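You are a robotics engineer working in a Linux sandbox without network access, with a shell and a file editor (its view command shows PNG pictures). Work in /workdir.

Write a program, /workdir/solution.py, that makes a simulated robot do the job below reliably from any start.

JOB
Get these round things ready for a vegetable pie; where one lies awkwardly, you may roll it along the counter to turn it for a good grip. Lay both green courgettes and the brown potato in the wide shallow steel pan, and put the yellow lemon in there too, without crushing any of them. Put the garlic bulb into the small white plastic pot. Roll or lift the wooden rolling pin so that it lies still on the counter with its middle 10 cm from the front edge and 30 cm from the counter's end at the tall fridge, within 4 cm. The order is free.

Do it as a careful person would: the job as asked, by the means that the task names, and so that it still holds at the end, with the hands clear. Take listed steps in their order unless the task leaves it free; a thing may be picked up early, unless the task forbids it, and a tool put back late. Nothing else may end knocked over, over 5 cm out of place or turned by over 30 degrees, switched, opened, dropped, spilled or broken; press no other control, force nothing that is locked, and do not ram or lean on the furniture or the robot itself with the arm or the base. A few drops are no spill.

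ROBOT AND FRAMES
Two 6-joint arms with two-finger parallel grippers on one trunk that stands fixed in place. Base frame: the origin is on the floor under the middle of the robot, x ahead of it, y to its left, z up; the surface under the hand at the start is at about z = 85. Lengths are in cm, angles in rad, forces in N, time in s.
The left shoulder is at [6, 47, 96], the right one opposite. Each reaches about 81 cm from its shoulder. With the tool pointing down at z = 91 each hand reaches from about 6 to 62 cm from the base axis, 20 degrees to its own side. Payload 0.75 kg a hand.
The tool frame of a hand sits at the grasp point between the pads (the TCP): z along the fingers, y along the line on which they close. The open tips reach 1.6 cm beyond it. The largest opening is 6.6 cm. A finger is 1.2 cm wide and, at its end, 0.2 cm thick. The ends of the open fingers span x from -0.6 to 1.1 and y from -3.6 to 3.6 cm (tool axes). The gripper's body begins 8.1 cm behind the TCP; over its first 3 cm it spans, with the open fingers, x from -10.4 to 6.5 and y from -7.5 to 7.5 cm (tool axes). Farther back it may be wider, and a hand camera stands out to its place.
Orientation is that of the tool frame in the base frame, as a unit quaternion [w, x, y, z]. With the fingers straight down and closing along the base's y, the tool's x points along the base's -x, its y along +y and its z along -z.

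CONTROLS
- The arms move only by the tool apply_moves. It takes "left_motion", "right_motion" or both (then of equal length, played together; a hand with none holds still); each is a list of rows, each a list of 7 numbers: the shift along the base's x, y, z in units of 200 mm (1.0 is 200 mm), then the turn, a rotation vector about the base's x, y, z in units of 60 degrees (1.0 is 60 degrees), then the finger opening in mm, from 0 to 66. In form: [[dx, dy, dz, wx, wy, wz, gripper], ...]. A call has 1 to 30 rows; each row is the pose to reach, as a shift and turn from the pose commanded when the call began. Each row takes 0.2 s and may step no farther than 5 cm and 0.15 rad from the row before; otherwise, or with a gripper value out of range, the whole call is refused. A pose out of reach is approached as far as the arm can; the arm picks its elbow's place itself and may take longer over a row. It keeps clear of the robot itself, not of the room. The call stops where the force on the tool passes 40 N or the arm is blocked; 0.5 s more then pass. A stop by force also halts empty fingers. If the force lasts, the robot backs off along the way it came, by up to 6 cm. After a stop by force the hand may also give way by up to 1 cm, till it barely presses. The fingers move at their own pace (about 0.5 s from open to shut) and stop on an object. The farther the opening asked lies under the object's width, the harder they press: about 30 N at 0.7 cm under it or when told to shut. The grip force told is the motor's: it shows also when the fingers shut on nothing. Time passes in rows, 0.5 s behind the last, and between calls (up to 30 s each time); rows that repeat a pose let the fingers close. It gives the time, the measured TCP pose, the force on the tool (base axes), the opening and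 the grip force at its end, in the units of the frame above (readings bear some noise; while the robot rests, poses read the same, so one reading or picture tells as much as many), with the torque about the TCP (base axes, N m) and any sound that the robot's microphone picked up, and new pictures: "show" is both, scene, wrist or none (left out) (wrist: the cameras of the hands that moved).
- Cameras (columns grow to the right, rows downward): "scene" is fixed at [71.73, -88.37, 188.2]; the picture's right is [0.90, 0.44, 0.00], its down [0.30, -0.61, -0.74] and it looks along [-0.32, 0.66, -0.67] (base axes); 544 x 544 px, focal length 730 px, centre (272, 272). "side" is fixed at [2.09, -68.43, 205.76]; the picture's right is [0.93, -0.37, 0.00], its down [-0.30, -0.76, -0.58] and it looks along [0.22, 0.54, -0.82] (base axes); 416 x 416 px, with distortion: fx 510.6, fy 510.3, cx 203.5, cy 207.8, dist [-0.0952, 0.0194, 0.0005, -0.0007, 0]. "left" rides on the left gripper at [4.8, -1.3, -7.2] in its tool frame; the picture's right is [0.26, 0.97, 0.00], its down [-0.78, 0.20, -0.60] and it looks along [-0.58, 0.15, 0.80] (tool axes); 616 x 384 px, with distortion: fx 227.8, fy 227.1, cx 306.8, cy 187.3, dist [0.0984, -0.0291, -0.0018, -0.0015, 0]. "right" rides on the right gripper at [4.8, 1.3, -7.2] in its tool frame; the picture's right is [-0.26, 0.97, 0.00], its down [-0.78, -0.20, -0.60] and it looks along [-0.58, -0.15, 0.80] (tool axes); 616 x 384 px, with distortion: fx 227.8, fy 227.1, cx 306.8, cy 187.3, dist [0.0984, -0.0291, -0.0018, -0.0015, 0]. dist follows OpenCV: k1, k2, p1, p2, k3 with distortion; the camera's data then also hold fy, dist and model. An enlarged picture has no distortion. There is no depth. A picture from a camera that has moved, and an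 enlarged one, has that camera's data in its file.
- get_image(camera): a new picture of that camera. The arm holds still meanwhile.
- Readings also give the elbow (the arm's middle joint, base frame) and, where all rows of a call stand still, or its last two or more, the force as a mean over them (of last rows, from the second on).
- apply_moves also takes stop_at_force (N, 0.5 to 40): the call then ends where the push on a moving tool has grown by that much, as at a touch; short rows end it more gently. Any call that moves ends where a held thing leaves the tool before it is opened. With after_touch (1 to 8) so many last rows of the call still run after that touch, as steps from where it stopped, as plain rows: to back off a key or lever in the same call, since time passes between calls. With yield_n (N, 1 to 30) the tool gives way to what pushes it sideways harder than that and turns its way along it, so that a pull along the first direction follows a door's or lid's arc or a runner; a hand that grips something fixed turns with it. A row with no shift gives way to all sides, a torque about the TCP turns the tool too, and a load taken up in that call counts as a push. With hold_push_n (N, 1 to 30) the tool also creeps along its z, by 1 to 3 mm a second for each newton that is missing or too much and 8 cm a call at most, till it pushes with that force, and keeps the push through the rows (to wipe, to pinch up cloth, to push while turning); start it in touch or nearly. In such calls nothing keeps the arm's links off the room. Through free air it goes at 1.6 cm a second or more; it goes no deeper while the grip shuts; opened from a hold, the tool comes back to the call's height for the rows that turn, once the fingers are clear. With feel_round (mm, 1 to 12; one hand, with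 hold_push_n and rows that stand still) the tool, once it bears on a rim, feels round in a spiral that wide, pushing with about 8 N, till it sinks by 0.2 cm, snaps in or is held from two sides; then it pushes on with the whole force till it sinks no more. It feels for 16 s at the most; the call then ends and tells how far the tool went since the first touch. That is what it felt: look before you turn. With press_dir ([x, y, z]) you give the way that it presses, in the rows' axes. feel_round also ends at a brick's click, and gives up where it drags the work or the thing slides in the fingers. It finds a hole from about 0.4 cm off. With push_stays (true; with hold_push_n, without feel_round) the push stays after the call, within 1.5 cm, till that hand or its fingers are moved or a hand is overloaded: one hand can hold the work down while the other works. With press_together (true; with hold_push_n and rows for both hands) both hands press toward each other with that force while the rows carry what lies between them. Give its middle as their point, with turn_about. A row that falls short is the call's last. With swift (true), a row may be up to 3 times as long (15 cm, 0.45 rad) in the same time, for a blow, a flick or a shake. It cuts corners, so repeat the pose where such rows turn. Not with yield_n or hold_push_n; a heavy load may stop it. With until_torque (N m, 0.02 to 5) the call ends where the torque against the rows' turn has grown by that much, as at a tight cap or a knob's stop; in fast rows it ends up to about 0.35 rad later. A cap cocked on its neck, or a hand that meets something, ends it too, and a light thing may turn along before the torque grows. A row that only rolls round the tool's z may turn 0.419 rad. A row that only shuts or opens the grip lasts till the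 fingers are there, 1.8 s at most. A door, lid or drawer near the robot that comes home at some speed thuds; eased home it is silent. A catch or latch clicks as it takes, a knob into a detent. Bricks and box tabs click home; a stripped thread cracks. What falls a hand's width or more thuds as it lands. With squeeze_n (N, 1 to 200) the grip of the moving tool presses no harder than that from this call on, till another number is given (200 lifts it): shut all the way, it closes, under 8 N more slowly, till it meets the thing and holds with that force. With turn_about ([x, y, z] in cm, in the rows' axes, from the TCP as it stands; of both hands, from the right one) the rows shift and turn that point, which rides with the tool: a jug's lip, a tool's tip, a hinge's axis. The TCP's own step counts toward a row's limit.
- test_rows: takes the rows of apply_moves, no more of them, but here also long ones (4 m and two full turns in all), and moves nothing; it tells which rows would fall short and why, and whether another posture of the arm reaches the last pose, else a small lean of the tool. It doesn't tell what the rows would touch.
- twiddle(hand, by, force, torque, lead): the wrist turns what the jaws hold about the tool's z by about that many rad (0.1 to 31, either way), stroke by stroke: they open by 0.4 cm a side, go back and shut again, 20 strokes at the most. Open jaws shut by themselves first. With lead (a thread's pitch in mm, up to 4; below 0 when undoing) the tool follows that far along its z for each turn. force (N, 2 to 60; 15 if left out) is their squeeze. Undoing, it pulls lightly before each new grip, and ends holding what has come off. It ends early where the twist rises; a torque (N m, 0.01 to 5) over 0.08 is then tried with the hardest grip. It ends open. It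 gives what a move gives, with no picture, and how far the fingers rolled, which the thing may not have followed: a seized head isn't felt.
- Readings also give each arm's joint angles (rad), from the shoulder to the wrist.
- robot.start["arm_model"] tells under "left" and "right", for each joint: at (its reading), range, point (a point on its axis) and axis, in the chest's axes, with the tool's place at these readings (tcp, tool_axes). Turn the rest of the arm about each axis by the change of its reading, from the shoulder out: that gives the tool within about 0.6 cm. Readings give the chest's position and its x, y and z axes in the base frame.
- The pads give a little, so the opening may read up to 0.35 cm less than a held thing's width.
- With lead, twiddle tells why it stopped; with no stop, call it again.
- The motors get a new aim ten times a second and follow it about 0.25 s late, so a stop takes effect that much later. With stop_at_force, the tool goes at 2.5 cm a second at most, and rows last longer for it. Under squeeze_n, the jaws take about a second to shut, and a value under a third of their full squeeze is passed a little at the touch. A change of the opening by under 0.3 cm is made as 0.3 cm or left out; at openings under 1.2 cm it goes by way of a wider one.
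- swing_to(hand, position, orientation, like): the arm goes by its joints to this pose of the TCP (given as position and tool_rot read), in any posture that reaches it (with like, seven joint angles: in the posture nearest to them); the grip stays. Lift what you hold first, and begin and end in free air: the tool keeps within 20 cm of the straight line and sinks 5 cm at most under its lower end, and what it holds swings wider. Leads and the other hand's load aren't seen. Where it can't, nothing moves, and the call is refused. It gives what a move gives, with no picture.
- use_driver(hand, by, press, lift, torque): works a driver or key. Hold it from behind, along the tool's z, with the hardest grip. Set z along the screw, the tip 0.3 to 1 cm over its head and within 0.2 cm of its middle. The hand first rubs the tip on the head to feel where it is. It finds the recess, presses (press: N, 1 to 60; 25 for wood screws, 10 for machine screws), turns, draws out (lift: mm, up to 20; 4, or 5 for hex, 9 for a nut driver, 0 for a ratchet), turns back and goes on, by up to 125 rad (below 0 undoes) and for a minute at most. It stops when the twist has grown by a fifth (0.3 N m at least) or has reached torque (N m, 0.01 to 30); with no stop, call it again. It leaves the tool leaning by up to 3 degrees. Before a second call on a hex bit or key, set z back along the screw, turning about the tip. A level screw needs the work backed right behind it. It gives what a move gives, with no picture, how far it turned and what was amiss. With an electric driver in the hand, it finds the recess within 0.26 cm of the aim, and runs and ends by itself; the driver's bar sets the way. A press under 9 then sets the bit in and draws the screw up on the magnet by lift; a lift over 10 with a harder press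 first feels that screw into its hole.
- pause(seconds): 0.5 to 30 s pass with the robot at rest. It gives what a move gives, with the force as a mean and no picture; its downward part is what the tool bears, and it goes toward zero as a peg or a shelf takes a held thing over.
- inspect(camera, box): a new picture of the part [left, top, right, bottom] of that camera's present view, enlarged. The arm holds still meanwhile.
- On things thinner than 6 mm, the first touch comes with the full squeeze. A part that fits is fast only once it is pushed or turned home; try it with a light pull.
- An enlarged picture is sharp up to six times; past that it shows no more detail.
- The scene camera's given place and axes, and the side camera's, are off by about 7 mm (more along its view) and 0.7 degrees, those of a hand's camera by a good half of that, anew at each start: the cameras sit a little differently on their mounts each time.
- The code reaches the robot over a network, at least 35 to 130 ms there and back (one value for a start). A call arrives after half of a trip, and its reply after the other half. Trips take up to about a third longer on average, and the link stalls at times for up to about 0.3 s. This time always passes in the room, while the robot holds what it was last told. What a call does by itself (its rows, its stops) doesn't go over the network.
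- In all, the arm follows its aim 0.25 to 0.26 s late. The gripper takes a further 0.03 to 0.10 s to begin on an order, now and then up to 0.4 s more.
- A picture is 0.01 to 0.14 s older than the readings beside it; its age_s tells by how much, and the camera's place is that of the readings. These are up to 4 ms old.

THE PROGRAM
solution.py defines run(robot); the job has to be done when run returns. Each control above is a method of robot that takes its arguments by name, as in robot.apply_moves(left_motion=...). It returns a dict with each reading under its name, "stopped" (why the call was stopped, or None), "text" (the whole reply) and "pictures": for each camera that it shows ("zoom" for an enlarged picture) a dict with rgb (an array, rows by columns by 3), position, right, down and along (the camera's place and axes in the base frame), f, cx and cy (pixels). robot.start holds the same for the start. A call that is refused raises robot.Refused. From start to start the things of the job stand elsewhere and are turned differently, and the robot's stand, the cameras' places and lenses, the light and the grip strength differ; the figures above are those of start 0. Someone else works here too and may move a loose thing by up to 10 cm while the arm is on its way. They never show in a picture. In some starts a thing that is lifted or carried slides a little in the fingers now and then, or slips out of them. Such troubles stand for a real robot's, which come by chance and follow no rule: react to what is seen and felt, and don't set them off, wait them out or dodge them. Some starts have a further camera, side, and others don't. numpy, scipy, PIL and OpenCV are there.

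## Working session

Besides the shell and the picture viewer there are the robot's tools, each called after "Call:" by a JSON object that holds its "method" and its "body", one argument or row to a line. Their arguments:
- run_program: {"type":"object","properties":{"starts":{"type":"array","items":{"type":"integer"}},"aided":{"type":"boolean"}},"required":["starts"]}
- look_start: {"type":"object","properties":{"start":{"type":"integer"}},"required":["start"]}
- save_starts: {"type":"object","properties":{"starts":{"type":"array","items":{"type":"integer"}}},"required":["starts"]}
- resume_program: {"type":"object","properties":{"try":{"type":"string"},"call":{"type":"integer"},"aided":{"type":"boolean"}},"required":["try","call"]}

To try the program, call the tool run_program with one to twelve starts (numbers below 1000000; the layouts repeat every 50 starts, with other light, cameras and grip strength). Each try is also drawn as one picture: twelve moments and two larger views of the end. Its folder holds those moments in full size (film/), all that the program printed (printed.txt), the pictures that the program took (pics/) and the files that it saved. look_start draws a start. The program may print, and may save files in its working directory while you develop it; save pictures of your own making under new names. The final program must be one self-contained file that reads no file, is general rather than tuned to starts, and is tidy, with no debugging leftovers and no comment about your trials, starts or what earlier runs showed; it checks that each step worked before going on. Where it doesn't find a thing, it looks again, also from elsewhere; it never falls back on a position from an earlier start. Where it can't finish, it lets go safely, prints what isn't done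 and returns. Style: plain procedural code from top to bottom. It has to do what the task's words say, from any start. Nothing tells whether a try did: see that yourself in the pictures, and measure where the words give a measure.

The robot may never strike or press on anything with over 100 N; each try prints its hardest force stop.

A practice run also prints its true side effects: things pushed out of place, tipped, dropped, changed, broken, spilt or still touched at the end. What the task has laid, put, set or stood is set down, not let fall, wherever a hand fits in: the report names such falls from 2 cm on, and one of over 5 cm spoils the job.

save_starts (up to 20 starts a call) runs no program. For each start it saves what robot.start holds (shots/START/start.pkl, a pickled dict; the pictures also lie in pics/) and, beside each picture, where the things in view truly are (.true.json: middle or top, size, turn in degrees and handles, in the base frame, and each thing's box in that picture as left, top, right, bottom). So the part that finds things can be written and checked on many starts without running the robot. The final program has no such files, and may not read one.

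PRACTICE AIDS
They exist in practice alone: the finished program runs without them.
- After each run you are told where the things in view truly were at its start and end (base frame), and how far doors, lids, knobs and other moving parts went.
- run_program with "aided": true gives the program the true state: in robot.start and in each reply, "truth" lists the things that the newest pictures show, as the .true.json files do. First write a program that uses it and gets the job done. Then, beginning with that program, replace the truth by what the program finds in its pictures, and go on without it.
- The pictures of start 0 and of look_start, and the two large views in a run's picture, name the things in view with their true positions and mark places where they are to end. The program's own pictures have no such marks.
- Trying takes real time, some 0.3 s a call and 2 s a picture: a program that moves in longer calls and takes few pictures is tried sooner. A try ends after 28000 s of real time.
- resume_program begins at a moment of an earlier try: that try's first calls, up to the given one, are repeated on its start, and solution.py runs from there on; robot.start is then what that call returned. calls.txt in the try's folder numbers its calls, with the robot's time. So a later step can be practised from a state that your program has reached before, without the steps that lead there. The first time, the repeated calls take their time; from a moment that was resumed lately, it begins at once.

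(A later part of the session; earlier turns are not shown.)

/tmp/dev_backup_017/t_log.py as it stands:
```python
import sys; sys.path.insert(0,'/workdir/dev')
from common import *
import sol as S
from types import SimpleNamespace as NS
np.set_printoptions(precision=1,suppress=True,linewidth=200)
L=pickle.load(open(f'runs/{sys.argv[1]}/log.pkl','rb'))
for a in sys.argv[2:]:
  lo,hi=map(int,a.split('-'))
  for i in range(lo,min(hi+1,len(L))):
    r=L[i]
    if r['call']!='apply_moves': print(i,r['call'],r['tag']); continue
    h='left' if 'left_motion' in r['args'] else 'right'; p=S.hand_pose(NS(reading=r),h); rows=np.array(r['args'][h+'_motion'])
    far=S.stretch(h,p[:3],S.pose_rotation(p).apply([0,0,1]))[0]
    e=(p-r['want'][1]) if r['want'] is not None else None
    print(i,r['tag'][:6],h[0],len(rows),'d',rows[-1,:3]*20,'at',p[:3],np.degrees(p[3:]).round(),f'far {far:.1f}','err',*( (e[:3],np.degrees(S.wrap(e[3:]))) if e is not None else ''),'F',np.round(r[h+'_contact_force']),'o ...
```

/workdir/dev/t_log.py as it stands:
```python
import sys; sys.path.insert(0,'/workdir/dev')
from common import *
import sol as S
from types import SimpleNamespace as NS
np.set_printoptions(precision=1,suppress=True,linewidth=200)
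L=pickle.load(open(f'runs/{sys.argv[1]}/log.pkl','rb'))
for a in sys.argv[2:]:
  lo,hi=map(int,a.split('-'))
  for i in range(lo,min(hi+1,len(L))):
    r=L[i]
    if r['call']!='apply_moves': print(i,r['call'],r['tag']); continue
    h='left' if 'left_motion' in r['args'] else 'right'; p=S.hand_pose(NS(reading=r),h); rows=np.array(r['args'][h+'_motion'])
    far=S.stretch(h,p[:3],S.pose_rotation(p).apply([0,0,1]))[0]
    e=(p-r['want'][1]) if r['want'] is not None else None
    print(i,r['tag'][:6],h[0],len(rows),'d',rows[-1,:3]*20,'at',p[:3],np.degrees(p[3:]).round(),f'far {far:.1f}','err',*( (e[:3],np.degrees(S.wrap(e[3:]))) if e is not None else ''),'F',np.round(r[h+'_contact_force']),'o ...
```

```bash
cd /workdir; export OMP_NUM_THREADS=1; python3 dev/t_log.py 032_start93 114-138 2>&1 | cut -c1-170 | head -30; python3 dev/t_log.py 032_start143 114-134 2>&1 | cut -c1-170 | head -24; python3 dev/t_log.py 032_start43 164-180 2>&1 | cut -c1-170 | head -20
```

```text
114 get_image 
115  l 4 d [ 0.5 -1.8 -1.6] at [ 34.8 -11.   90.8] [-103.   20.  -37.] far 53.0 err [-0.   0.  -0.1] [ 0.3  0.2 -0.4] F [-11.  20.   1.] op 6.59 0.1  
116  l 2 d [ 0.3 -1.2 -1.3] at [ 35.  -12.3  89.4] [-104.   20.  -37.] far 53.9 err [-0.1 -0.  -0.1] [ 0.1  0.5 -0.4] F [-12.  23.  -0.] op 6.59 0.1  
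117  l 2 d [ 0.3 -0.9 -1.1] at [ 35.4 -13.2  88.3] [-104.   20.  -37.] far 54.9 err [ 0.1  0.1 -0.1] [-0.1 -0.4  0. ] F [-13.  23.   1.] op 6.59 0.0  
118  l 3 d [0. 0. 0.] at [ 35.4 -13.2  88.3] [-104.   20.  -37.] far 54.9 err F [-5. 11.  4.] op 5.11 28.0  
119  l 11 d [-0.9  1.6 11.9] at [ 34.4 -12.   88.9] [-106.   14.  -31.] far 55.9 err F [ 2. -7.  1.] op 5.08 27.6 STOP 
120  l 11 d [-1.2  2.1 12.1] at [ 33.7 -10.6  90.5] [-107.    9.  -26.] far 56.9 err F [ 5. -9.  1.] op 5.08 27.1 STOP 
121  l 10 d [-1.2  2.2 10.5] at [32.8 -8.9 92. ] [-108.    4.  -22.] far 57.8 err F [  6. -11.   1.] op 5.08 27.2 STOP 
122  l 2 d [-0.2  0.3  2. ] at [32.4 -8.4 91.8] [-108.    3.  -20.] far 57.7 err F [ -4.   6. -10.] op 5.08 26.5  
123  l 14 d [ 3.6  2.4 -1. ] at [31.7 -7.1 92.9] [-108.   -1.  -17.] far 58.1 err [-4.5 -0.9 -0.1] [-17.8  -0.7  19.7] F [ 5. -8.  2.] op 5.08 27.1 STOP 
124  l 22 d [ 2.7  0.7 -0.1] at [30.7 -5.4 97. ] [-108.   -3.  -15.] far 58.6 err [-5.5  0.9  4. ] [-17.9  -3.2  21.7] F [-15.  26. -14.] op 5.08 27.2 STOP 
125  l 22 d [-1.2  2.   1.9] at [ 29.2  -2.6 103.8] [-107.   -5.  -14.] far 59.2 err [-7.   3.6 10.8] [-17.5  -4.8  23.3] F [-2.  4. -6.] op 5.08 27.0 STOP 
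126  l 11 d [ 0.  -0.  -8.5] at [29.1 -2.3 93.3] [-107.   -6.  -12.] far 55.5 err [-0.1  0.4 -2. ] [ 0.3 -1.5  1.7] F [ 16. -30.  -3.] op 5.08 27.2  
127  l 4 d [ 0.1 -0.4 -2.3] at [29.2 -2.5 91.1] [-107.   -5.  -14.] far 54.5 err [0.  0.1 0.1] [-0.  -0.1 -0.1] F [ 16. -27.  -5.] op 5.08 26.8  
128  l 2 d [-0.  -0.1 -1.6] at [29.2 -2.5 90. ] [-108.   -4.  -14.] far 53.9 err [0.  0.1 0.5] [-0.   0.6 -0.4] F [ 14. -23.  -3.] op 5.08 26.9  
129  l 2 d [ 0.  -0.1 -0.5] at [29.1 -2.5 90. ] [-108.   -4.  -14.] far 53.9 err [-0.1  0.1  0.6] [-0.1  0.4 -0.4] F [ -8.  12. -11.] op 5.08 27.3  
130  l 2 d [ 0.1 -0.1 -0.6] at [29.3 -2.9 90.7] [-108.   -4.  -14.] far 54.4 err [ 0.  -0.3  1.2] [-0.2  0.6 -0.7] F [-14.  24.  -6.] op 5.08 27.2  
131  l 2 d [-0.   0.3 -1.2] at [29.3 -2.8 89.9] [-108.   -4.  -14.] far 54.1 err [ 0.  -0.1  0.5] [-0.2  0.7 -0.4] F [ 2. -4.  4.] op 5.08 27.1  
132  l 2 d [-0.   0.1 -1.7] at [29.1 -2.6 88.6] [-108.   -5.  -14.] far 53.8 err [-0.1  0.   0.3] [-0.1 -0.  -0.3] F [-2.  2.  4.] op 5.08 27.3  
133  l 3 d [0. 0. 0.] at [28.9 -2.6 88.5] [-108.   -5.  -14.] far 53.7 err F [ 2. -2.  1.] op 6.59 0.0  
134  l 2 d [0.  0.  1.2] at [29.  -2.3 88.6] [-107.   -6.  -13.] far 53.9 err [ 0.1  0.4 -1.1] [ 0.2 -0.5  0.9] F [-8. 15. -4.] op 6.59 0.0  
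135  l 4 d [-0.1 -0.3  2.7] at [29.2 -2.7 90.3] [-107.   -6.  -13.] far 54.7 err [ 0.2 -0.1 -1. ] [ 0.4 -0.5  0.9] F [-4.  7. -8.] op 6.59 0.1  
136  l 6 d [-0.1  0.2  5.2] at [29.1 -2.7 94.9] [-107.   -6.  -13.] far 56.1 err F [-1.  2. -9.] op 6.59 0.0  
137  l 2 d [-0.2  0.4  1.5] at [28.8 -2.3 96.4] [-107.   -6.  -13.] far 56.2 err F [-1.  1. -9.] op 6.59 0.1  
138  l 13 d [-22.   28.6  14. ] at [  6.8  25.6 113.1] [-91.   1.  -0.] far 42.8 err [-0.2 -0.4  1.1] [-0.6  1.  -0.5] F [  1. -12.   8.] op 6.59 0.1  
114  l 2 d [ 0.1 -0.8 -1. ] at [ 35.2 -13.6  88.4] [-103.   20.  -37.] far 55.1 err [-0.1  0.1  0.1] [ 0.2 -0.1 -0.2] F [-13.  24.  -1.] op 6.56 0.0  
115  l 3 d [0. 0. 0.] at [ 35.2 -13.8  88.4] [-103.   20.  -37.] far 55.2 err F [-4.  8.  3.] op 5.08 33.1  
116  l 11 d [-1.   1.8 12. ] at [ 34.4 -12.3  89. ] [-105.   15.  -31.] far 56.0 err F [ 5. -9.  0.] op 5.08 32.6 STOP 
117  l 11 d [-1.2  2.1 12. ] at [ 33.6 -10.9  90.1] [-106.   10.  -26.] far 56.8 err F [-0.  1. -1.] op 5.06 32.5 STOP 
118  l 10 d [-1.2  2.2 10.9] at [32.7 -9.2 91.6] [-106.    5.  -21.] far 57.6 err F [ 6. -9.  2.] op 5.04 32.1 STOP 
119  l 2 d [-0.2  0.4  2.4] at [32.4 -8.6 91.6] [-107.    4.  -19.] far 57.7 err F [ -4.   8. -12.] op 5.04 32.4  
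120  l 15 d [ 3.4 -1.6 -1. ] at [31.6 -7.4 93.2] [-107.    0.  -16.] far 58.3 err [-4.3  2.9  0.2] [-31.8   0.4  20.6] F [  7. -12.   2.] op 5.04 32.0 STOP 
121  l 22 d [ 0.5 -0.9 -0.4] at [30.5 -5.2 98.7] [-107.   -1.  -14.] far 58.8 err [-5.4  5.1  5.7] [-31.7  -1.4  22.7] F [-16.  30. -15.] op 5.04 31.9 STOP 
122  l 22 d [-1.5  2.6  3.8] at [ 28.6  -1.7 106. ] [-106.   -3.  -13.] far 59.2 err [-7.3  8.6 13. ] [-31.5  -3.2  24.5] F [-14.  26. -18.] op 5.04 32.0 STOP 
123  l 13 d [  0.   -0.  -10.7] at [28.5 -1.5 93.4] [-106.   -5.  -11.] far 54.4 err [-0.1  0.2 -2. ] [ 0.2 -1.3  1.6] F [ 16. -29.  -2.] op 5.04 32.0  
124  l 2 d [ 0.1 -0.2 -0.5] at [28.6 -1.7 92.9] [-106.   -3.  -12.] far 53.9 err [ 0.  -0.   0.1] [0.1 0.1 0.1] F [ 14. -26.  -4.] op 5.04 31.9  
125  l 2 d [-0.   0.  -1.9] at [28.5 -1.4 91.2] [-106.   -3.  -12.] far 53.0 err [-0.1  0.3  0.1] [0.1 0.2 0. ] F [ 14. -24.  -4.] op 5.04 32.1  
126  l 2 d [ 0.1 -0.3 -1.6] at [28.7 -2.  91.1] [-107.   -2.  -14.] far 52.9 err [ 0.1 -0.3  1.5] [-0.5  1.1 -1.7] F [  6. -11.   0.] op 5.04 31.7  
127  l 2 d [-0.1  0.3 -1.5] at [28.6 -1.6 90.3] [-107.   -2.  -13.] far 52.6 err [0.  0.1 0.8] [-0.1  0.9 -0.9] F [-4.  5. -0.] op 5.04 32.2  
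128  l 2 d [-0.  -0.1 -0.8] at [28.5 -1.4 89.1] [-106.   -4.  -12.] far 52.8 err [-0.1  0.2 -0.4] [ 0.4 -0.5  0.7] F [-12.  23.  -6.] op 5.04 32.2  
129  l 2 d [ 0.1 -0.2 -0.8] at [28.7 -1.9 88.7] [-106.   -3.  -13.] far 52.9 err [ 0.1 -0.2  0.4] [0.  0.2 0. ] F [-4.  8. -1.] op 5.0 30.2  
130  l 3 d [0. 0. 0.] at [28.6 -1.9 88.7] [-106.   -3.  -13.] far 52.9 err F [ 1. -2. -0.] op 6.6 0.1  
131  l 2 d [0.  0.  1.2] at [28.6 -1.7 89.1] [-107.   -4.  -12.] far 53.1 err [-0.1  0.2 -0.8] [-0.1 -0.4  0.6] F [-6. 11. -6.] op 6.6 0.0  
132  l 4 d [ 0.1 -0.2  2.4] at [28.6 -1.9 90.3] [-107.   -4.  -12.] far 53.7 err [-0.   0.  -1.2] [-0.1 -0.9  0.8] F [-1.  2. -9.] op 6.6 0.1  
133  l 6 d [0.  0.  4.8] at [28.8 -2.2 95.1] [-107.   -4.  -12.] far 55.4 err F [-0.  0. -8.] op 6.6 0.0  
134  l 2 d [-0.   0.1  1.3] at [28.8 -2.3 96.4] [-107.   -4.  -12.] far 55.9 err F [-1.  1. -8.] op 6.6 0.1  
164  l 2 d [ 0.5 -0.8 -1.2] at [ 37.  -11.5  87.9] [-78.  10. -37.] far 54.4 err [ 0.1 -0.2  0.1] [-0.5 -0.1 -0.3] F [-14.  23.   0.] op 6.6 0.0  
165  l 3 d [0. 0. 0.] at [ 37.  -11.6  87.9] [-77.  10. -37.] far 54.4 err F [-12.  21.   0.] op 5.04 32.3  
166  l 11 d [-0.7  1.3 12.6] at [ 36.4 -10.4  89.8] [-79.   7. -30.] far 55.9 err F [  6. -10.   1.] op 5.04 33.0 STOP 
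167  l 10 d [-1.2  2.1 11.2] at [35.5 -8.8 91.3] [-80.   5. -23.] far 56.9 err F [ 1. -3.  2.] op 5.04 32.7 STOP 
168  l 9 d [-1.2  2.2  9.7] at [34.6 -7.1 92.6] [-81.   3. -16.] far 57.6 err F [ 3. -8.  1.] op 5.04 32.8 STOP 
169  l 2 d [-0.1  0.3  1.4] at [34.4 -6.7 92.4] [-81.   3. -15.] far 57.6 err F [-1.  2. -8.] op 5.04 32.2  
170  l 12 d [ 2.4 -1.7 -1. ] at [36.7 -8.3 89.8] [-75.  -1. -34.] far 53.4 err [-0.1  0.3 -3.2] [ 0.2 -0.6  2.7] F [ 16. -28.  -8.] op 5.04 32.5  
171 get_image 
172  l 2 d [ 0.1 -0.3 -0.7] at [36.8 -8.6 89.3] [-75.  -0. -37.] far 52.7 err [-0.  -0.1  0.2] [-0.1 -0.1 -0.3] F [ 15. -24.  -8.] op 5.04 32.2  
173  l 2 d [ 0.   0.1 -1.4] at [36.9 -8.6 88.9] [-75.   0. -38.] far 52.4 err [ 0.1 -0.   1.1] [ 0.3  0.2 -1. ] F [ 12. -19.  -4.] op 5.03 32.3  
174  l 2 d [-0.1  0.  -1.1] at [36.9 -8.6 88.9] [-75.   0. -38.] far 52.4 err [ 0.1 -0.   1. ] [-0.1  0.5 -1.1] F [  8. -13.  -1.] op 5.02 31.9  
175  l 2 d [-0.1  0.  -1. ] at [36.8 -8.4 88.7] [-75.   0. -37.] far 52.3 err [-0.   0.2  0.9] [ 0.2  0.2 -0.5] F [-5.  9. -0.] op 5.02 32.1  
176  l 3 d [0. 0. 0.] at [36.8 -8.3 88.6] [-75.  -0. -37.] far 52.4 err F [ 3. -3.  1.] op 6.6 0.0  
177  l 2 d [0.  0.  1.2] at [36.7 -8.3 88.9] [-75.  -0. -36.] far 52.6 err [-0.   0.  -0.9] [ 0.  -0.1  0.7] F [-7. 10. -6.] op 6.6 0.0  
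178  l 4 d [0.  0.  2.5] at [36.6 -8.3 89.9] [-75.  -0. -36.] far 52.9 err [-0.1 -0.  -1.5] [-0.1 -0.3  1. ] F [ -2.   2. -10.] op 6.6 0.0  
179  l 4 d [0.  0.  4.1] at [36.8 -8.6 94.1] [-75.  -0. -36.] far 54.1 err F [ -1.   1. -10.] op 6.6 0.1  
180  l 2 d [0.  0.  1.4] at [36.9 -8.7 95.5] [-75.  -0. -36.] far 54.7 err F [ -1.   2. -10.] op 6.6 0.1  
```

View /workdir/runs/032_start93/film.png

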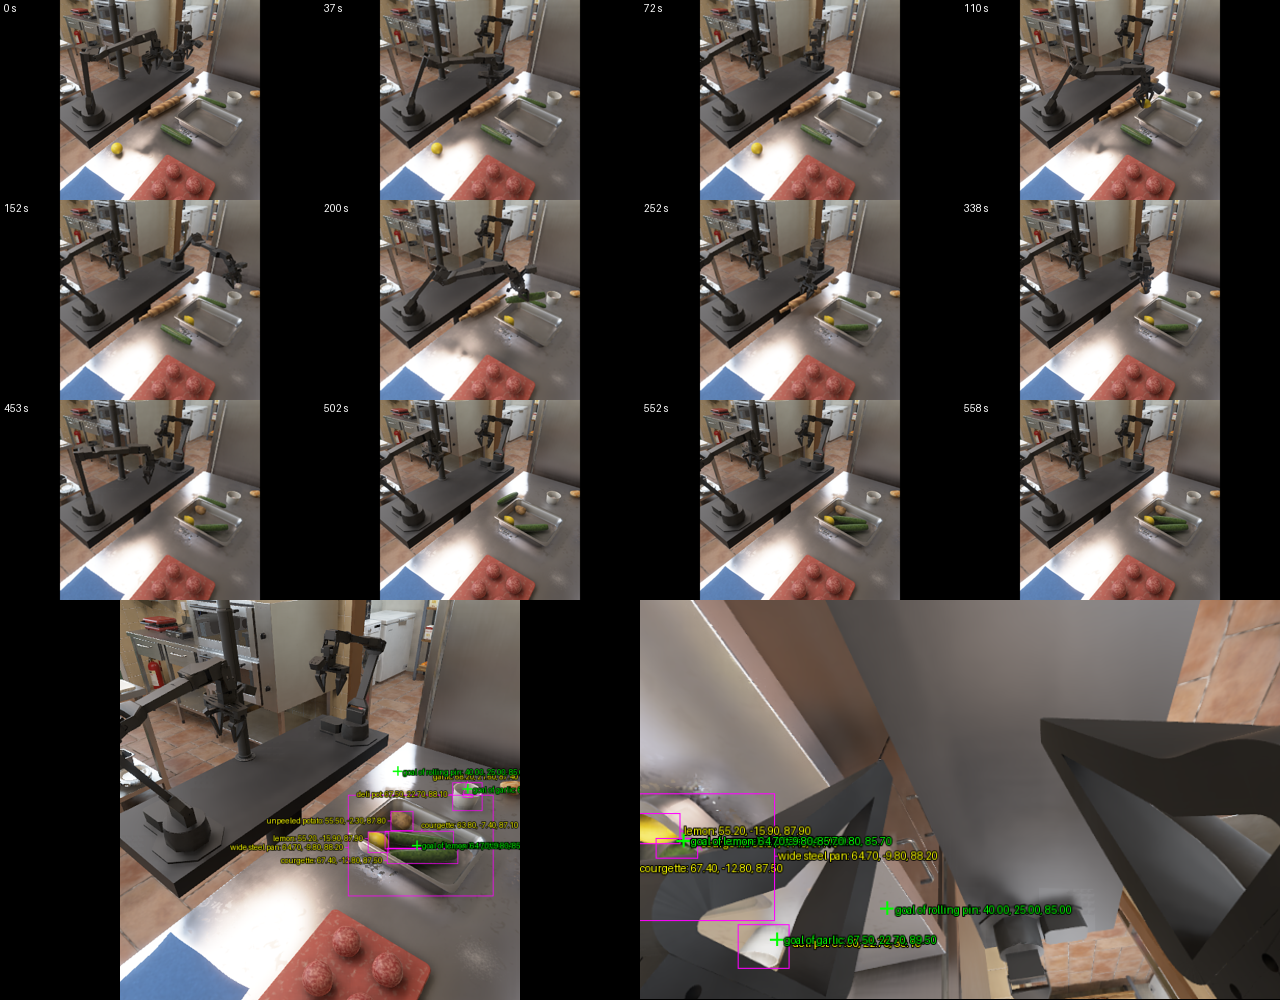

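```bash
cd /workdir; ls dev | head -80; wc -l dev/p_*.py; cat dev/p_0_head.py; cat dev/p_3_plan.py
```

```text
a.jpg
b.jpg
build.sh
c.jpg
cal.pkl
cal2.pkl
common.py
data.py
ed.py
explore2.py
final_v1.py
final_v2.py
layouts.py
len.pkl
m1.jpg
m2.jpg
mk_scenes.py
mont.py
old_find.txt
p_0_head.py
p_1_camera.py
p_2_find.py
p_3_plan.py
p_4_move.py
p_5_look.py
p_6_act.py
pnp.py
scenes.pkl
sol.py
t_above.py
t_cal.py
t_cal2.py
t_col.py
t_corner.py
t_draw.py
t_droop.py
t_early.py
t_end.py
t_end2.py
t_find.py
t_first.py
t_fits.py
t_gap.py
t_hand.py
t_len.py
t_log.py
t_moved.py
t_noisy.py
t_notes.py
t_open.py
t_pan.py
t_pinlift.py
t_plan.py
t_plan2.py
t_scene.py
t_search.py
t_show.py
t_slip.py
t_start.py
t_survey.py
t_tau.py
t_tilt.py
tail_fric.py
tail_log.py
tail_pan.py
tail_stress.py
tail_tilt.py
tail_truth.py
tips.py
  106 dev/p_0_head.py
  116 dev/p_1_camera.py
  247 dev/p_2_find.py
  343 dev/p_3_plan.py
  171 dev/p_4_move.py
  205 dev/p_5_look.py
  291 dev/p_6_act.py
 1479 total
"""Puts courgettes, potato and lemon in the pan, the garlic in the pot and the rolling pin on its mark.

Lengths are in cm, angles in rad. A pose of a hand is [x, y, z, yaw, roll, pitch], with the fingers
pointing down at roll = pitch = 0. A spot of a thing is [x, y, z, yaw] of its middle.
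"""
from collections import Counter
from types import SimpleNamespace

import cv2
import numpy as np
from scipy.optimize import least_squares
from scipy.spatial.transform import Rotation

HANDS = ("left", "right")
TOP = 85.0            # height of the counter
CLEAR = TOP + 13      # a height of the TCP that is clear of all things
TIP = 1.6             # the fingertips' reach beyond the TCP
UP = np.array([0.0, 0.0, 1.0])
DOWN = Rotation.from_matrix(np.diag([-1.0, 1.0, -1.0]))

PAN_RIM, PAN_FLOOR = TOP + 6.5, TOP + 0.4
PAN_HALF = (15.7, 12.65)      # half length and width to the middle of the flange
POT_RIM, POT_RADIUS = TOP + 6.1, 4.45

SHOULDERS = {"left": np.array([6.0, 47, 96]), "right": np.array([6.0, -47, 96])}
WRIST, ARM = 20.0, 60.58      # from the TCP back to the wrist; from the shoulder to the wrist of the straight arm
EASY_REACH, REACH = 56.5, 59.2
WRIST_BEND = 2.13             # a little short of the joint's end
WIDEST = 6.6                  # opening of the fingers
PITCHES = np.radians([12, 0, -12, -22, -30, -37])
ROLLS = np.radians([-20, -10, 0, 10, 20])
TOUCH = 12.0                  # an upward force that friction alone does not read as
LEEWAY = 0.4                  # a vegetable that is brushed rolls aside
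BERTH = 5.0                   # room to leave for the fingers, and round the rolling pin, which rolls far at a touch
EASY, RELAY, NEVER = 6.0, 2.0, 1000.0     # costs

# half: half the length; radius: half the width; height: of the middle (of the rim for vessels);
# grip: height of the TCP in a grasp; squeeze: in N; hue, saturation (at least) and lightness (against the
# picture's greys): its colours; contrast: of a clear edge; slack: how well it keeps to its shape;
# sure: the score of a fit that can be trusted
KINDS = {
    "pan": dict(half=16.3, radius=13.2, height=6.5, hue=None, contrast=4, slack=0.3, sure=0.5),
    "pot": dict(half=4.5, radius=4.5, height=6.1, hue=None, contrast=8, slack=0.3, sure=0.6),
    "rolling pin": dict(half=20, radius=2.6, height=2.6, grip=2.45, squeeze=30,
                        hue=(15, 50), saturation=0.14, lightness=(0.8, 2.2), contrast=8, slack=0.3, sure=0.42),
    "courgette": dict(half=10, radius=2.1, height=2.1, grip=2.4, squeeze=18,
                      hue=(68, 182), saturation=0.14, lightness=(0.3, 2.0), contrast=8, slack=0.35, sure=0.42),
    "lemon": dict(half=3.7, radius=2.7, height=2.6, grip=2.5, squeeze=15,
                  hue=(42, 70), saturation=0.22, lightness=(1.0, 3.0), contrast=10, slack=0.35, sure=0.45),
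    "potato": dict(half=3.7, radius=2.8, height=2.4, grip=2.45, squeeze=15,
                   hue=(20, 46), saturation=0.12, lightness=(0.9, 1.45), contrast=8, slack=0.5, sure=0.52),
    "garlic": dict(half=2.3, radius=2.3, height=2.1, grip=2.6, squeeze=12,
                   hue=None, lightness=(1.25, 1.95), contrast=8, slack=0.5, sure=0.66),
}
VESSELS, LONG = ("pan", "pot"), ("courgette", "rolling pin")
VEGETABLES = ("courgette", "potato", "lemon")
FOR_PAN = ("first courgette", "second courgette", "potato", "lemon")
MOVABLE = FOR_PAN + ("garlic", "rolling pin")
NAMES = ("pan", "rolling pin", "first courgette", "second courgette", "lemon", "pot", "potato", "garlic")
KIND_OF = {name: "courgette" if "courgette" in name else name for name in NAMES}


# ---------------------------------------------------------------- geometry

def unit(vectors):
    return vectors / np.maximum(np.linalg.norm(vectors, axis=-1, keepdims=True), 1e-9)


def wrap(angle, period=2 * np.pi):
    return (angle + period / 2) % period - period / 2


def apart(first, second):
    """Level distance between two places."""
    return np.linalg.norm(first[:2] - second[:2])


def grid(*axes):
    """All combinations of the given values, one to a row."""
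    return np.stack(np.meshgrid(*axes, indexing="ij"), -1).reshape(-1, len(axes)).astype(float)


def heading(yaw):
    return np.stack([np.cos(yaw), np.sin(yaw), np.zeros_like(yaw)], -1)


def tool_rotation(reading, hand):
    return Rotation.from_quat(np.roll(reading[hand + "_tool_rot"], -1))


def fingertips(reading, hand):
    return reading[hand + "_position"] + tool_rotation(reading, hand).apply([0.25, 0, TIP])


def pan_distance(pan, points, rounding=2.5):
    """Level distance of points from the middle of the pan's flange, below 0 inside."""
    offset = points[..., :2] - pan[:2]
    local = np.abs(np.stack([offset @ heading(pan[3])[:2], offset @ heading(pan[3] + np.pi / 2)[:2]], -1))
    beyond = local - PAN_HALF + rounding
    return np.linalg.norm(np.maximum(beyond, 0), axis=-1) + np.minimum(beyond.max(-1), 0) - rounding


def resting_height(kind, places, pan):
    """Height of a thing's middle where it lies on the counter or in the pan."""
    in_pan = pan is not None and kind != "pan" and pan_distance(pan, places) < 0
    return np.where(in_pan, PAN_FLOOR, TOP) + KINDS[kind]["height"] + 0 * places[..., 0]


# ---------------------------------------------------------------- planning

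def pose_rotation(poses):
    return Rotation.from_euler("ZXY", poses[..., 3:]) * DOWN


def azimuth(hand, places):
    return np.arctan2(places[..., 1] - SHOULDERS[hand][1], places[..., 0] - SHOULDERS[hand][0])


def stretch(hand, positions, pointing):
    """Distance from the shoulder to the wrist, and the wrist's bend."""
    wrist = positions - WRIST * pointing - SHOULDERS[hand]
    far = np.linalg.norm(wrist, axis=-1)
    slope = (np.arcsin(wrist[..., 2] / far) - np.arccos(np.minimum(far / ARM, 1)))[..., None]
    forearm = np.cos(slope) * unit(wrist * [1, 1, 0]) + np.sin(slope) * UP
    return far, np.arccos(np.clip((forearm * pointing).sum(-1), -1, 1))


def strain(far, bend):
    """Cost of having the wrist so far from the shoulder and so bent."""
    cost = 2.5 * np.exp(np.minimum(far - REACH, 0) / 1.1) + np.maximum(23 - far, 0) / 2 + 10 * np.maximum(0.6 - bend, 0)
    return np.where((far < REACH) & (bend < WRIST_BEND), cost, NEVER)


def others_than(name, things):
    return [(KIND_OF[other], spot) for other, spot in things.items() if other != name]


def hand_points(opening):
    """Points on the outside of the fingers and of the gripper's body, in tool axes."""
    points = []
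    for side in (-1, 1):
        for height in (0, 1.2, 2.4, 3.6, 4.8, 6.4):
            taper = min(height, 4.8)
            points += [(x, side * (opening / 2 + 0.15 + 0.47 * taper), TIP - height)
                       for x in (-0.3 - 0.19 * taper, 0.8 + 0.21 * taper)]
        points += [(2.6, side * (opening / 2 + 2.4), -3.9), (2.2, side * 7.5, -8.1), (-2.2, side * 7.5, -8.1),
                   (3, side * 3.5, -8.1), (6.3, side * 2, -7.8), (4.6, side * 2, -6.6), (-10.4, side * 3, -8.1),
                   (-6, side * 3, -8.1)]
    return np.array(points)


def girth(kind, along):
    """Radius of a thing at a distance from its middle."""
    return np.where(np.abs(along) > 14, 1.2, KINDS[kind]["radius"])


def beads(kind, spots):
    """Middles and radii of balls that fill a thing at each of the spots."""
    core = KINDS[kind]["half"] - KINDS[kind]["radius"] + 1.4 * (kind == "rolling pin")
    along = np.linspace(-core, core, 1 + int(np.ceil(core / 1.4)) + (core > 0))
    return spots[..., None, :3] + along[:, None] * heading(spots[..., None, 3]), girth(kind, 1.15 * along)


def clearance(kind, spot, points, inside=False):
    """How far points stay from a thing and from all that is under it; inside: from the pan's walls."""
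    if kind in ("pan", "pot"):
        rise, rounding = points[..., 2] - spot[2] - 0.3, 0
        if kind == "pot":
            level = np.linalg.norm(points[..., :2] - spot[:2], axis=-1) - POT_RADIUS - 0.1
        else:
            level = np.where(inside, 0.2 * np.minimum(rise, 0) - pan_distance(spot, points),
                             pan_distance(spot, points, 0) - 0.3) - 0.55
    else:
        x, y, rise = np.moveaxis(points - spot[..., :3], -1, 0)
        cos, sin = np.cos(spot[..., 3]), np.sin(spot[..., 3])
        along = x * cos + y * sin
        rounding = girth(kind, along)
        level = np.hypot(np.maximum(np.abs(along) + rounding - KINDS[kind]["half"], 0), y * cos - x * sin)
    return np.hypot(np.maximum(level, 0), np.maximum(rise, 0)) + np.minimum(np.maximum(level, rise), 0) - rounding


def gap_between(kind, spots, other, other_spot):
    """How far a thing at each of the spots stays from another."""
    middles, radii = beads(kind, spots)
    return (clearance(other, other_spot, middles) - radii).min(-1)


def tightness(gap):
    """Cost of passing something by this gap."""
    return 3 * np.exp(-np.maximum(gap, -1) / 0.5) + 10 * np.maximum(-1 - gap, 0)


def crowding(points, radii, others):
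    """Cost of rows of balls, each row being one piece that comes down among the other things."""
    cost = np.zeros(len(points))
    for kind, spot in others:
        inside = kind == "pan" and pan_distance(spot, points[:, :1]) < 0
        gap = (clearance(kind, spot, points, inside) - radii).min(1)
        cost += tightness(gap + LEEWAY * (kind in VEGETABLES))
        cost += (kind == "rolling pin") * np.maximum(0.6 * BERTH - gap, 0)
    return cost


def holding_poses(kind, spots, angles, opening, offset=None):
    """Poses with the given angles that hold a thing at the spots, and how far each is raised to spare the tips.

    offset is the place of the thing's middle in tool axes."""
    axes = pose_rotation(np.c_[np.zeros_like(angles), angles]).as_matrix()
    if offset is None:
        offset = [0.25, 0, KINDS[kind]["grip"] - KINDS[kind]["height"]]
    positions = spots[:, :3] - axes @ offset
    lowest = positions[:, 2] + (axes[:, 2] @ hand_points(opening).T).min(1)
    raised = np.maximum(spots[:, 2] - KINDS[kind]["height"] + 0.5 - lowest, 0)
    return np.c_[positions + raised[:, None] * UP, angles], axes, raised


def holds(kind, spots, hand, others):
    """For each spot and each of PITCHES, the cost and the pose of the hand's best hold on a thing there.

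    The rolling pin, being heavy, counts as some centimetres farther out."""
    opening = 2 * KINDS[kind]["radius"] + 1
    tilts = grid(PITCHES, ROLLS, [0, np.pi])
    each, tilt = np.repeat(spots, len(tilts), 0), np.tile(tilts, (len(spots), 1))
    angles = np.c_[each[:, 3] + tilt[:, 2], tilt[:, 1], tilt[:, 0]]
    poses, axes, raised = holding_poses(kind, each, angles, opening)
    twist = np.abs(wrap(poses[:, 3] - azimuth(hand, poses)))
    far, bend = stretch(hand, poses[:, :3], axes[:, :, 2])
    cost = (strain(far + 3.8 * (kind == "rolling pin"), bend) + 2 * raised ** 2
            + 3 * poses[:, 5] ** 2 + 8 * poses[:, 4] ** 2 + 3 * np.maximum(twist - 1.6, 0) ** 2)
    usable = (twist < 2.3) & (cost < NEVER)
    points = poses[usable, None, :3] + hand_points(opening) @ axes[usable].transpose(0, 2, 1)
    cost[usable] += crowding(points, 0, others)
    cost = np.where(usable, cost, NEVER).reshape(len(spots), len(PITCHES), -1)
    best = cost.argmin(2)[..., None, None]
    return cost.min(2), np.take_along_axis(poses.reshape(*cost.shape, 6), best, 2)[:, :, 0]


def picks(kind, spot, hand, others):
    """For each of PITCHES, the cost and the pose of the hand's best grasp on a thing where it lies."""
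    turns = np.arange(0, np.pi, np.pi / 12) if kind == "garlic" else np.zeros(1)
    cost, poses = holds(kind, spot + turns[:, None] * [0, 0, 0, 1], hand, others)
    return cost.min(0), poses[cost.argmin(0), np.arange(len(PITCHES))]


def repitching(kind):
    """Cost of taking a thing up at one pitch and setting it down at another."""
    lever = KINDS[kind]["half"] - KINDS[kind]["radius"] + 0.8
    return (lever * (PITCHES[:, None] - PITCHES)) ** 2


def routes(kind, spot, ends, end_costs, others):
    """The cost of bringing a thing to each of the ends in one go, with the hand and its two poses for it."""
    found = []
    for hand in HANDS:
        pick_costs, pick_poses = picks(kind, spot, hand, others)
        costs, poses = end_costs[hand]
        total = (pick_costs[:, None] + repitching(kind) + costs[:, None]).reshape(len(ends), -1)
        first, second = np.divmod(total.argmin(1), len(PITCHES))
        found.append((total.min(1), pick_poses[first], poses[np.arange(len(ends)), second]))
    side = (found[1][0] < found[0][0]).astype(int)
    return (side, *(np.array(column)[side, np.arange(len(ends))] for column in zip(*found)))


def placings(kind, spots, others, extra=0):
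    """For each hand, the costs and poses of setting a thing down at the spots."""
    room = crowding(*beads(kind, spots), others) + extra
    table = {}
    for hand in HANDS:
        costs, poses = np.full((len(spots), len(PITCHES)), NEVER), np.zeros((len(spots), len(PITCHES), 6))
        tried = (room < 25) & (np.linalg.norm(spots[:, :2] - SHOULDERS[hand][:2], axis=1) < 73)
        if tried.any():
            costs[tried], poses[tried] = holds(kind, spots[tried], hand, others)
        table[hand] = (costs + room[:, None], poses)
    return table


def pan_spots(kind, pan, step):
    """Spots all over the floor of the pan."""
    x, y, yaw = grid(np.arange(-11, 11.1, step), np.arange(-8, 8.1, step),
                     np.arange(0, np.pi, np.pi / (12 if kind == "courgette" else 6))).T
    places = pan[:3] + x[:, None] * heading(pan[3]) + y[:, None] * heading(pan[3] + np.pi / 2)
    spots = np.c_[places[:, :2], resting_height(kind, places, pan), pan[3] + yaw]
    return spots[crowding(*beads(kind, spots), [("pan", pan)]) < 3]


def share_pan(names, done, things, blocked):
    """A spot in the pan for each named vegetable, so that all have room; those done stay unless they are in the way.

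    blocked holds the spots at which a hand could not come down."""
    pan = things["pan"]
    tables, options = {}, []
    for name in names:
        kind, spot = KIND_OF[name], things[name]
        if kind not in tables:
            spots = pan_spots(kind, pan, 1.0 if kind == "courgette" else 1.33)
            tables[kind] = spots, placings(kind, spots, [("pan", pan)])
        spots, table = tables[kind]
        _, cost, _, poses = routes(kind, spot, spots, table, [("pan", pan)])
        for costs, held in table.values():
            relayed = costs.min(1) + RELAY + 3 < cost
            cost[relayed] = costs.min(1)[relayed] + RELAY + 3
            poses[relayed] = held[relayed, costs.argmin(1)[relayed]]
        cost += sum(4 * (np.linalg.norm(spots[:, :2] - other[:2], axis=1) < 3.5) for other in blocked)
        kept = np.argsort(cost + np.random.default_rng(0).uniform(0, 4, len(cost)))[:400]
        tips = hand_points(2 * KINDS[kind]["radius"] + 1).reshape(2, -1, 3)[:, [2, 3, 6, 7]].reshape(-1, 3)
        fingers = poses[kept, None, :3] + tips @ pose_rotation(poses[kept]).as_matrix().transpose(0, 2, 1)
        spots, cost = spots[kept], cost[kept]
        if name in done:
            spots, cost = np.vstack([spot, spots]), np.r_[0, cost + 2 * RELAY]
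            fingers = np.vstack([fingers[:1] + 50 * UP, fingers])
        options.append((kind, spots, cost, fingers))
    clash = {}
    for i, (kind, spots, _, fingers) in enumerate(options):
        middles, radii = beads(kind, spots)
        points = np.hstack([middles, fingers]).astype(np.float32)
        radii = np.r_[radii, np.zeros(fingers.shape[1])].astype(np.float32)
        for j, (other, places, _, _) in enumerate(options):
            if i != j:
                gaps = clearance(other, places[:, None, None].astype(np.float32), points) - radii
                clash[i, j] = tightness(gaps.min(2) + LEEWAY)
                if names[i] in done and names[j] in done:
                    clash[i, j][0, 0] = 0
    clash = {(i, j): np.maximum(clash[i, j], clash[j, i].T) for i, j in clash}
    order = range(len(options))
    choice = [np.random.default_rng(i).integers(len(options[i][2]), size=800) for i in order]
    for i in 4 * list(order):
        choice[i] = (options[i][2] + sum(clash[i, j][choice[j]] for j in order if j != i)).argmin(1)
    total = sum(options[i][2][choice[i]] + sum(clash[i, j][choice[j], choice[i]] for j in range(i)) for i in order)
    return {name: options[i][1][choice[i][total.argmin()]] for i, name in enumerate(names)}


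def pose_in_pot(pot, angles, opening):
    """Poses with the fingertips as deep in the pot as leaves them room to let go."""
    dip = np.clip(6.9 - opening, 1.4, 2.6)
    tips = pose_rotation(np.r_["-1", np.zeros_like(angles), angles]).apply([0.25, 0, TIP - dip])
    return np.r_["-1", pot[:3] - tips, angles]


def pot_placings(pot):
    """For each hand, the costs and poses that put the fingertips just inside the pot."""
    table = {}
    for hand in HANDS:
        pitches = np.linspace(-0.7, 0, 15)
        angles = np.c_[np.full(len(pitches), azimuth(hand, pot)), 0 * pitches, pitches]
        poses = pose_in_pot(pot, angles, 2 * KINDS["garlic"]["radius"])
        costs = strain(*stretch(hand, poses[:, :3], pose_rotation(poses).apply(UP))) + 5 * pitches ** 2
        nearest = np.abs(PITCHES - pitches[costs.argmin()]).argmin()
        table[hand] = (np.where(np.arange(len(PITCHES)) == nearest, costs.min(), NEVER)[None],
                       np.tile(poses[costs.argmin()], (1, len(PITCHES), 1)))
    return table


def pin_goal(corner):
    return corner[:3] + 10 * heading(corner[3]) - 30 * heading(corner[3] + np.pi / 2)


def is_done(name, things, corner):
    spot = things[name]
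    if name == "rolling pin":
        return apart(spot, pin_goal(corner)) < 2.3
    if name == "garlic":
        return "pot" in things and apart(spot, things["pot"]) < 3.5
    return pan_distance(things["pan"], spot) < 0


def counter_spots(kind, corner, pan):
    """Spots on the front part of the counter where a thing may be put down for a while."""
    x, y, yaw = grid(corner[0] + np.arange(6, 32, 2), np.arange(-24, 25, 2), np.arange(0, np.pi, np.pi / 12)).T
    spots = np.c_[x, y, np.full(len(x), TOP + KINDS[kind]["height"]), yaw]
    middles = beads(kind, spots)[0]
    overhang = 7 * (kind == "rolling pin")
    return spots[(middles[..., 0].min(1) > corner[0] + 5 - overhang) & (middles[..., 0].max(1) < corner[0] + 36)
                 & (middles[..., 1].max(1) < corner[1] - 6) & (pan_distance(pan, spots) > 0)]


def end_placings(name, things, corner, shares):
    """The spots where a thing may end, and for each hand the costs and poses of setting it down there."""
    kind, others = KIND_OF[name], others_than(name, things)
    if name == "garlic":
        return things["pot"][None], pot_placings(things["pot"])
    if name in FOR_PAN:
        return shares[name][None], placings(kind, shares[name][None], others)
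    x, y, turn = grid(np.arange(-1.5, 1.6, 0.5), [-1, 0, 1], np.arange(-0.6, 0.61, 0.1)).T
    ends = np.c_[pin_goal(corner)[:2] + np.c_[x, y], 0 * x + TOP + KINDS[kind]["height"], corner[3] + np.pi / 2 + turn]
    return ends, placings(kind, ends, others, 0.6 * (x ** 2 + y ** 2) + 4 * turn ** 2)


def intrusion(kind, spots, other, other_spot, pan, room=BERTH):
    """How far a thing at each of the spots reaches into the room round another; 0 for spots in a vessel."""
    on_counter = (pan_distance(pan, spots) > 0) & (spots[..., 2] < POT_RIM - 1)
    return on_counter * np.maximum(room - gap_between(kind, spots, other, other_spot), 0)


def transfer(name, spots, table, things, waiting, failures):
    """The cheapest way to take a thing to one of the spots in one go.

    It leaves room round the rolling pin, and round the waiting (name, spot) things that are yet to be taken up."""
    kind, pan, pin = KIND_OF[name], things["pan"], things.get("rolling pin")
    table = {hand: (costs + 2 * max(failures[name, hand] - 1, 0), poses) for hand, (costs, poses) in table.items()}
    sides, costs, grasps, releases = routes(kind, things[name], spots, table, others_than(name, things))
    costs += sum(1.5 * intrusion(kind, spots, KIND_OF[other], spot, pan) for other, spot in waiting if other != name)
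    if kind != "rolling pin" and pin is not None:
        costs += 4 * intrusion(kind, things[name], "rolling pin", pin, pan, BERTH / 2)
        costs += 1.5 * intrusion(kind, spots, "rolling pin", pin, pan)
    best = costs.argmin()
    return dict(name=name, cost=costs[best], hand=HANDS[sides[best]], grasp=grasps[best], release=releases[best],
                spot=spots[best])


def best_transfer(names, things, corner, shares, waiting, failures):
    """The cheapest step that takes one of the named things to its place, or to where a hand can take it on."""
    steps = [transfer(name, *end_placings(name, things, corner, shares), things, waiting, failures) for name in names]
    for name in names if min(step["cost"] for step in steps) > EASY else ():
        kind = KIND_OF[name]
        spots = counter_spots(kind, corner, things["pan"])
        if name in FOR_PAN:
            spots = np.vstack([spots, pan_spots(kind, things["pan"], 2)])
        near_edge = np.maximum(corner[0] + 10 - spots[:, 0], 0)
        table = placings(kind, spots, others_than(name, things), near_edge / 4)
        settled = {other: spot for other, spot in things.items() if other not in dict(waiting)}
        final = end_placings(name, settled, corner, shares)[1]
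        onward = np.min([(table[hand][0][:, :, None] + repitching(kind) + final[hand][0].min(0)).min((1, 2))
                         for hand in HANDS], 0)
        table = {hand: (costs + onward[:, None] + RELAY, poses) for hand, (costs, poses) in table.items()}
        steps.append(transfer(name, spots, table, things, waiting, failures))
    return min(steps, key=lambda step: step["cost"])


def next_transfer(names, done, things, corner, failures, blocked):
    """The best next step for the named things, or None. The rolling pin comes last, unless it is in the way."""
    vegetables = [name for name in names if name in FOR_PAN]
    shares = {} if set(vegetables) <= set(done) else share_pan(vegetables, done, things, blocked)
    due = [name for name in names if name != "rolling pin" and
           (name not in done or not np.array_equal(shares.get(name, things[name]), things[name]))]
    waiting = [(name, things[name]) for name in due]
    if not due:
        if "rolling pin" not in names or "rolling pin" in done:
            return None
        return best_transfer(["rolling pin"], things, corner, shares, waiting, failures)
    step = best_transfer(due, things, corner, shares, waiting, failures)
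    if step["cost"] > EASY and "rolling pin" in names:
        without_pin = {name: spot for name, spot in things.items() if name != "rolling pin"}
        unhindered = best_transfer(due, without_pin, corner, shares, waiting, failures)
        if unhindered["cost"] < step["cost"] - 2:
            waiting.append((unhindered["name"], unhindered["spot"]))
            aside = best_transfer(["rolling pin"], things, corner, shares, waiting, failures)
            if aside["cost"] < step["cost"] + 3 and apart(aside["spot"], things["rolling pin"]) > 2:
                return aside
    return step
```

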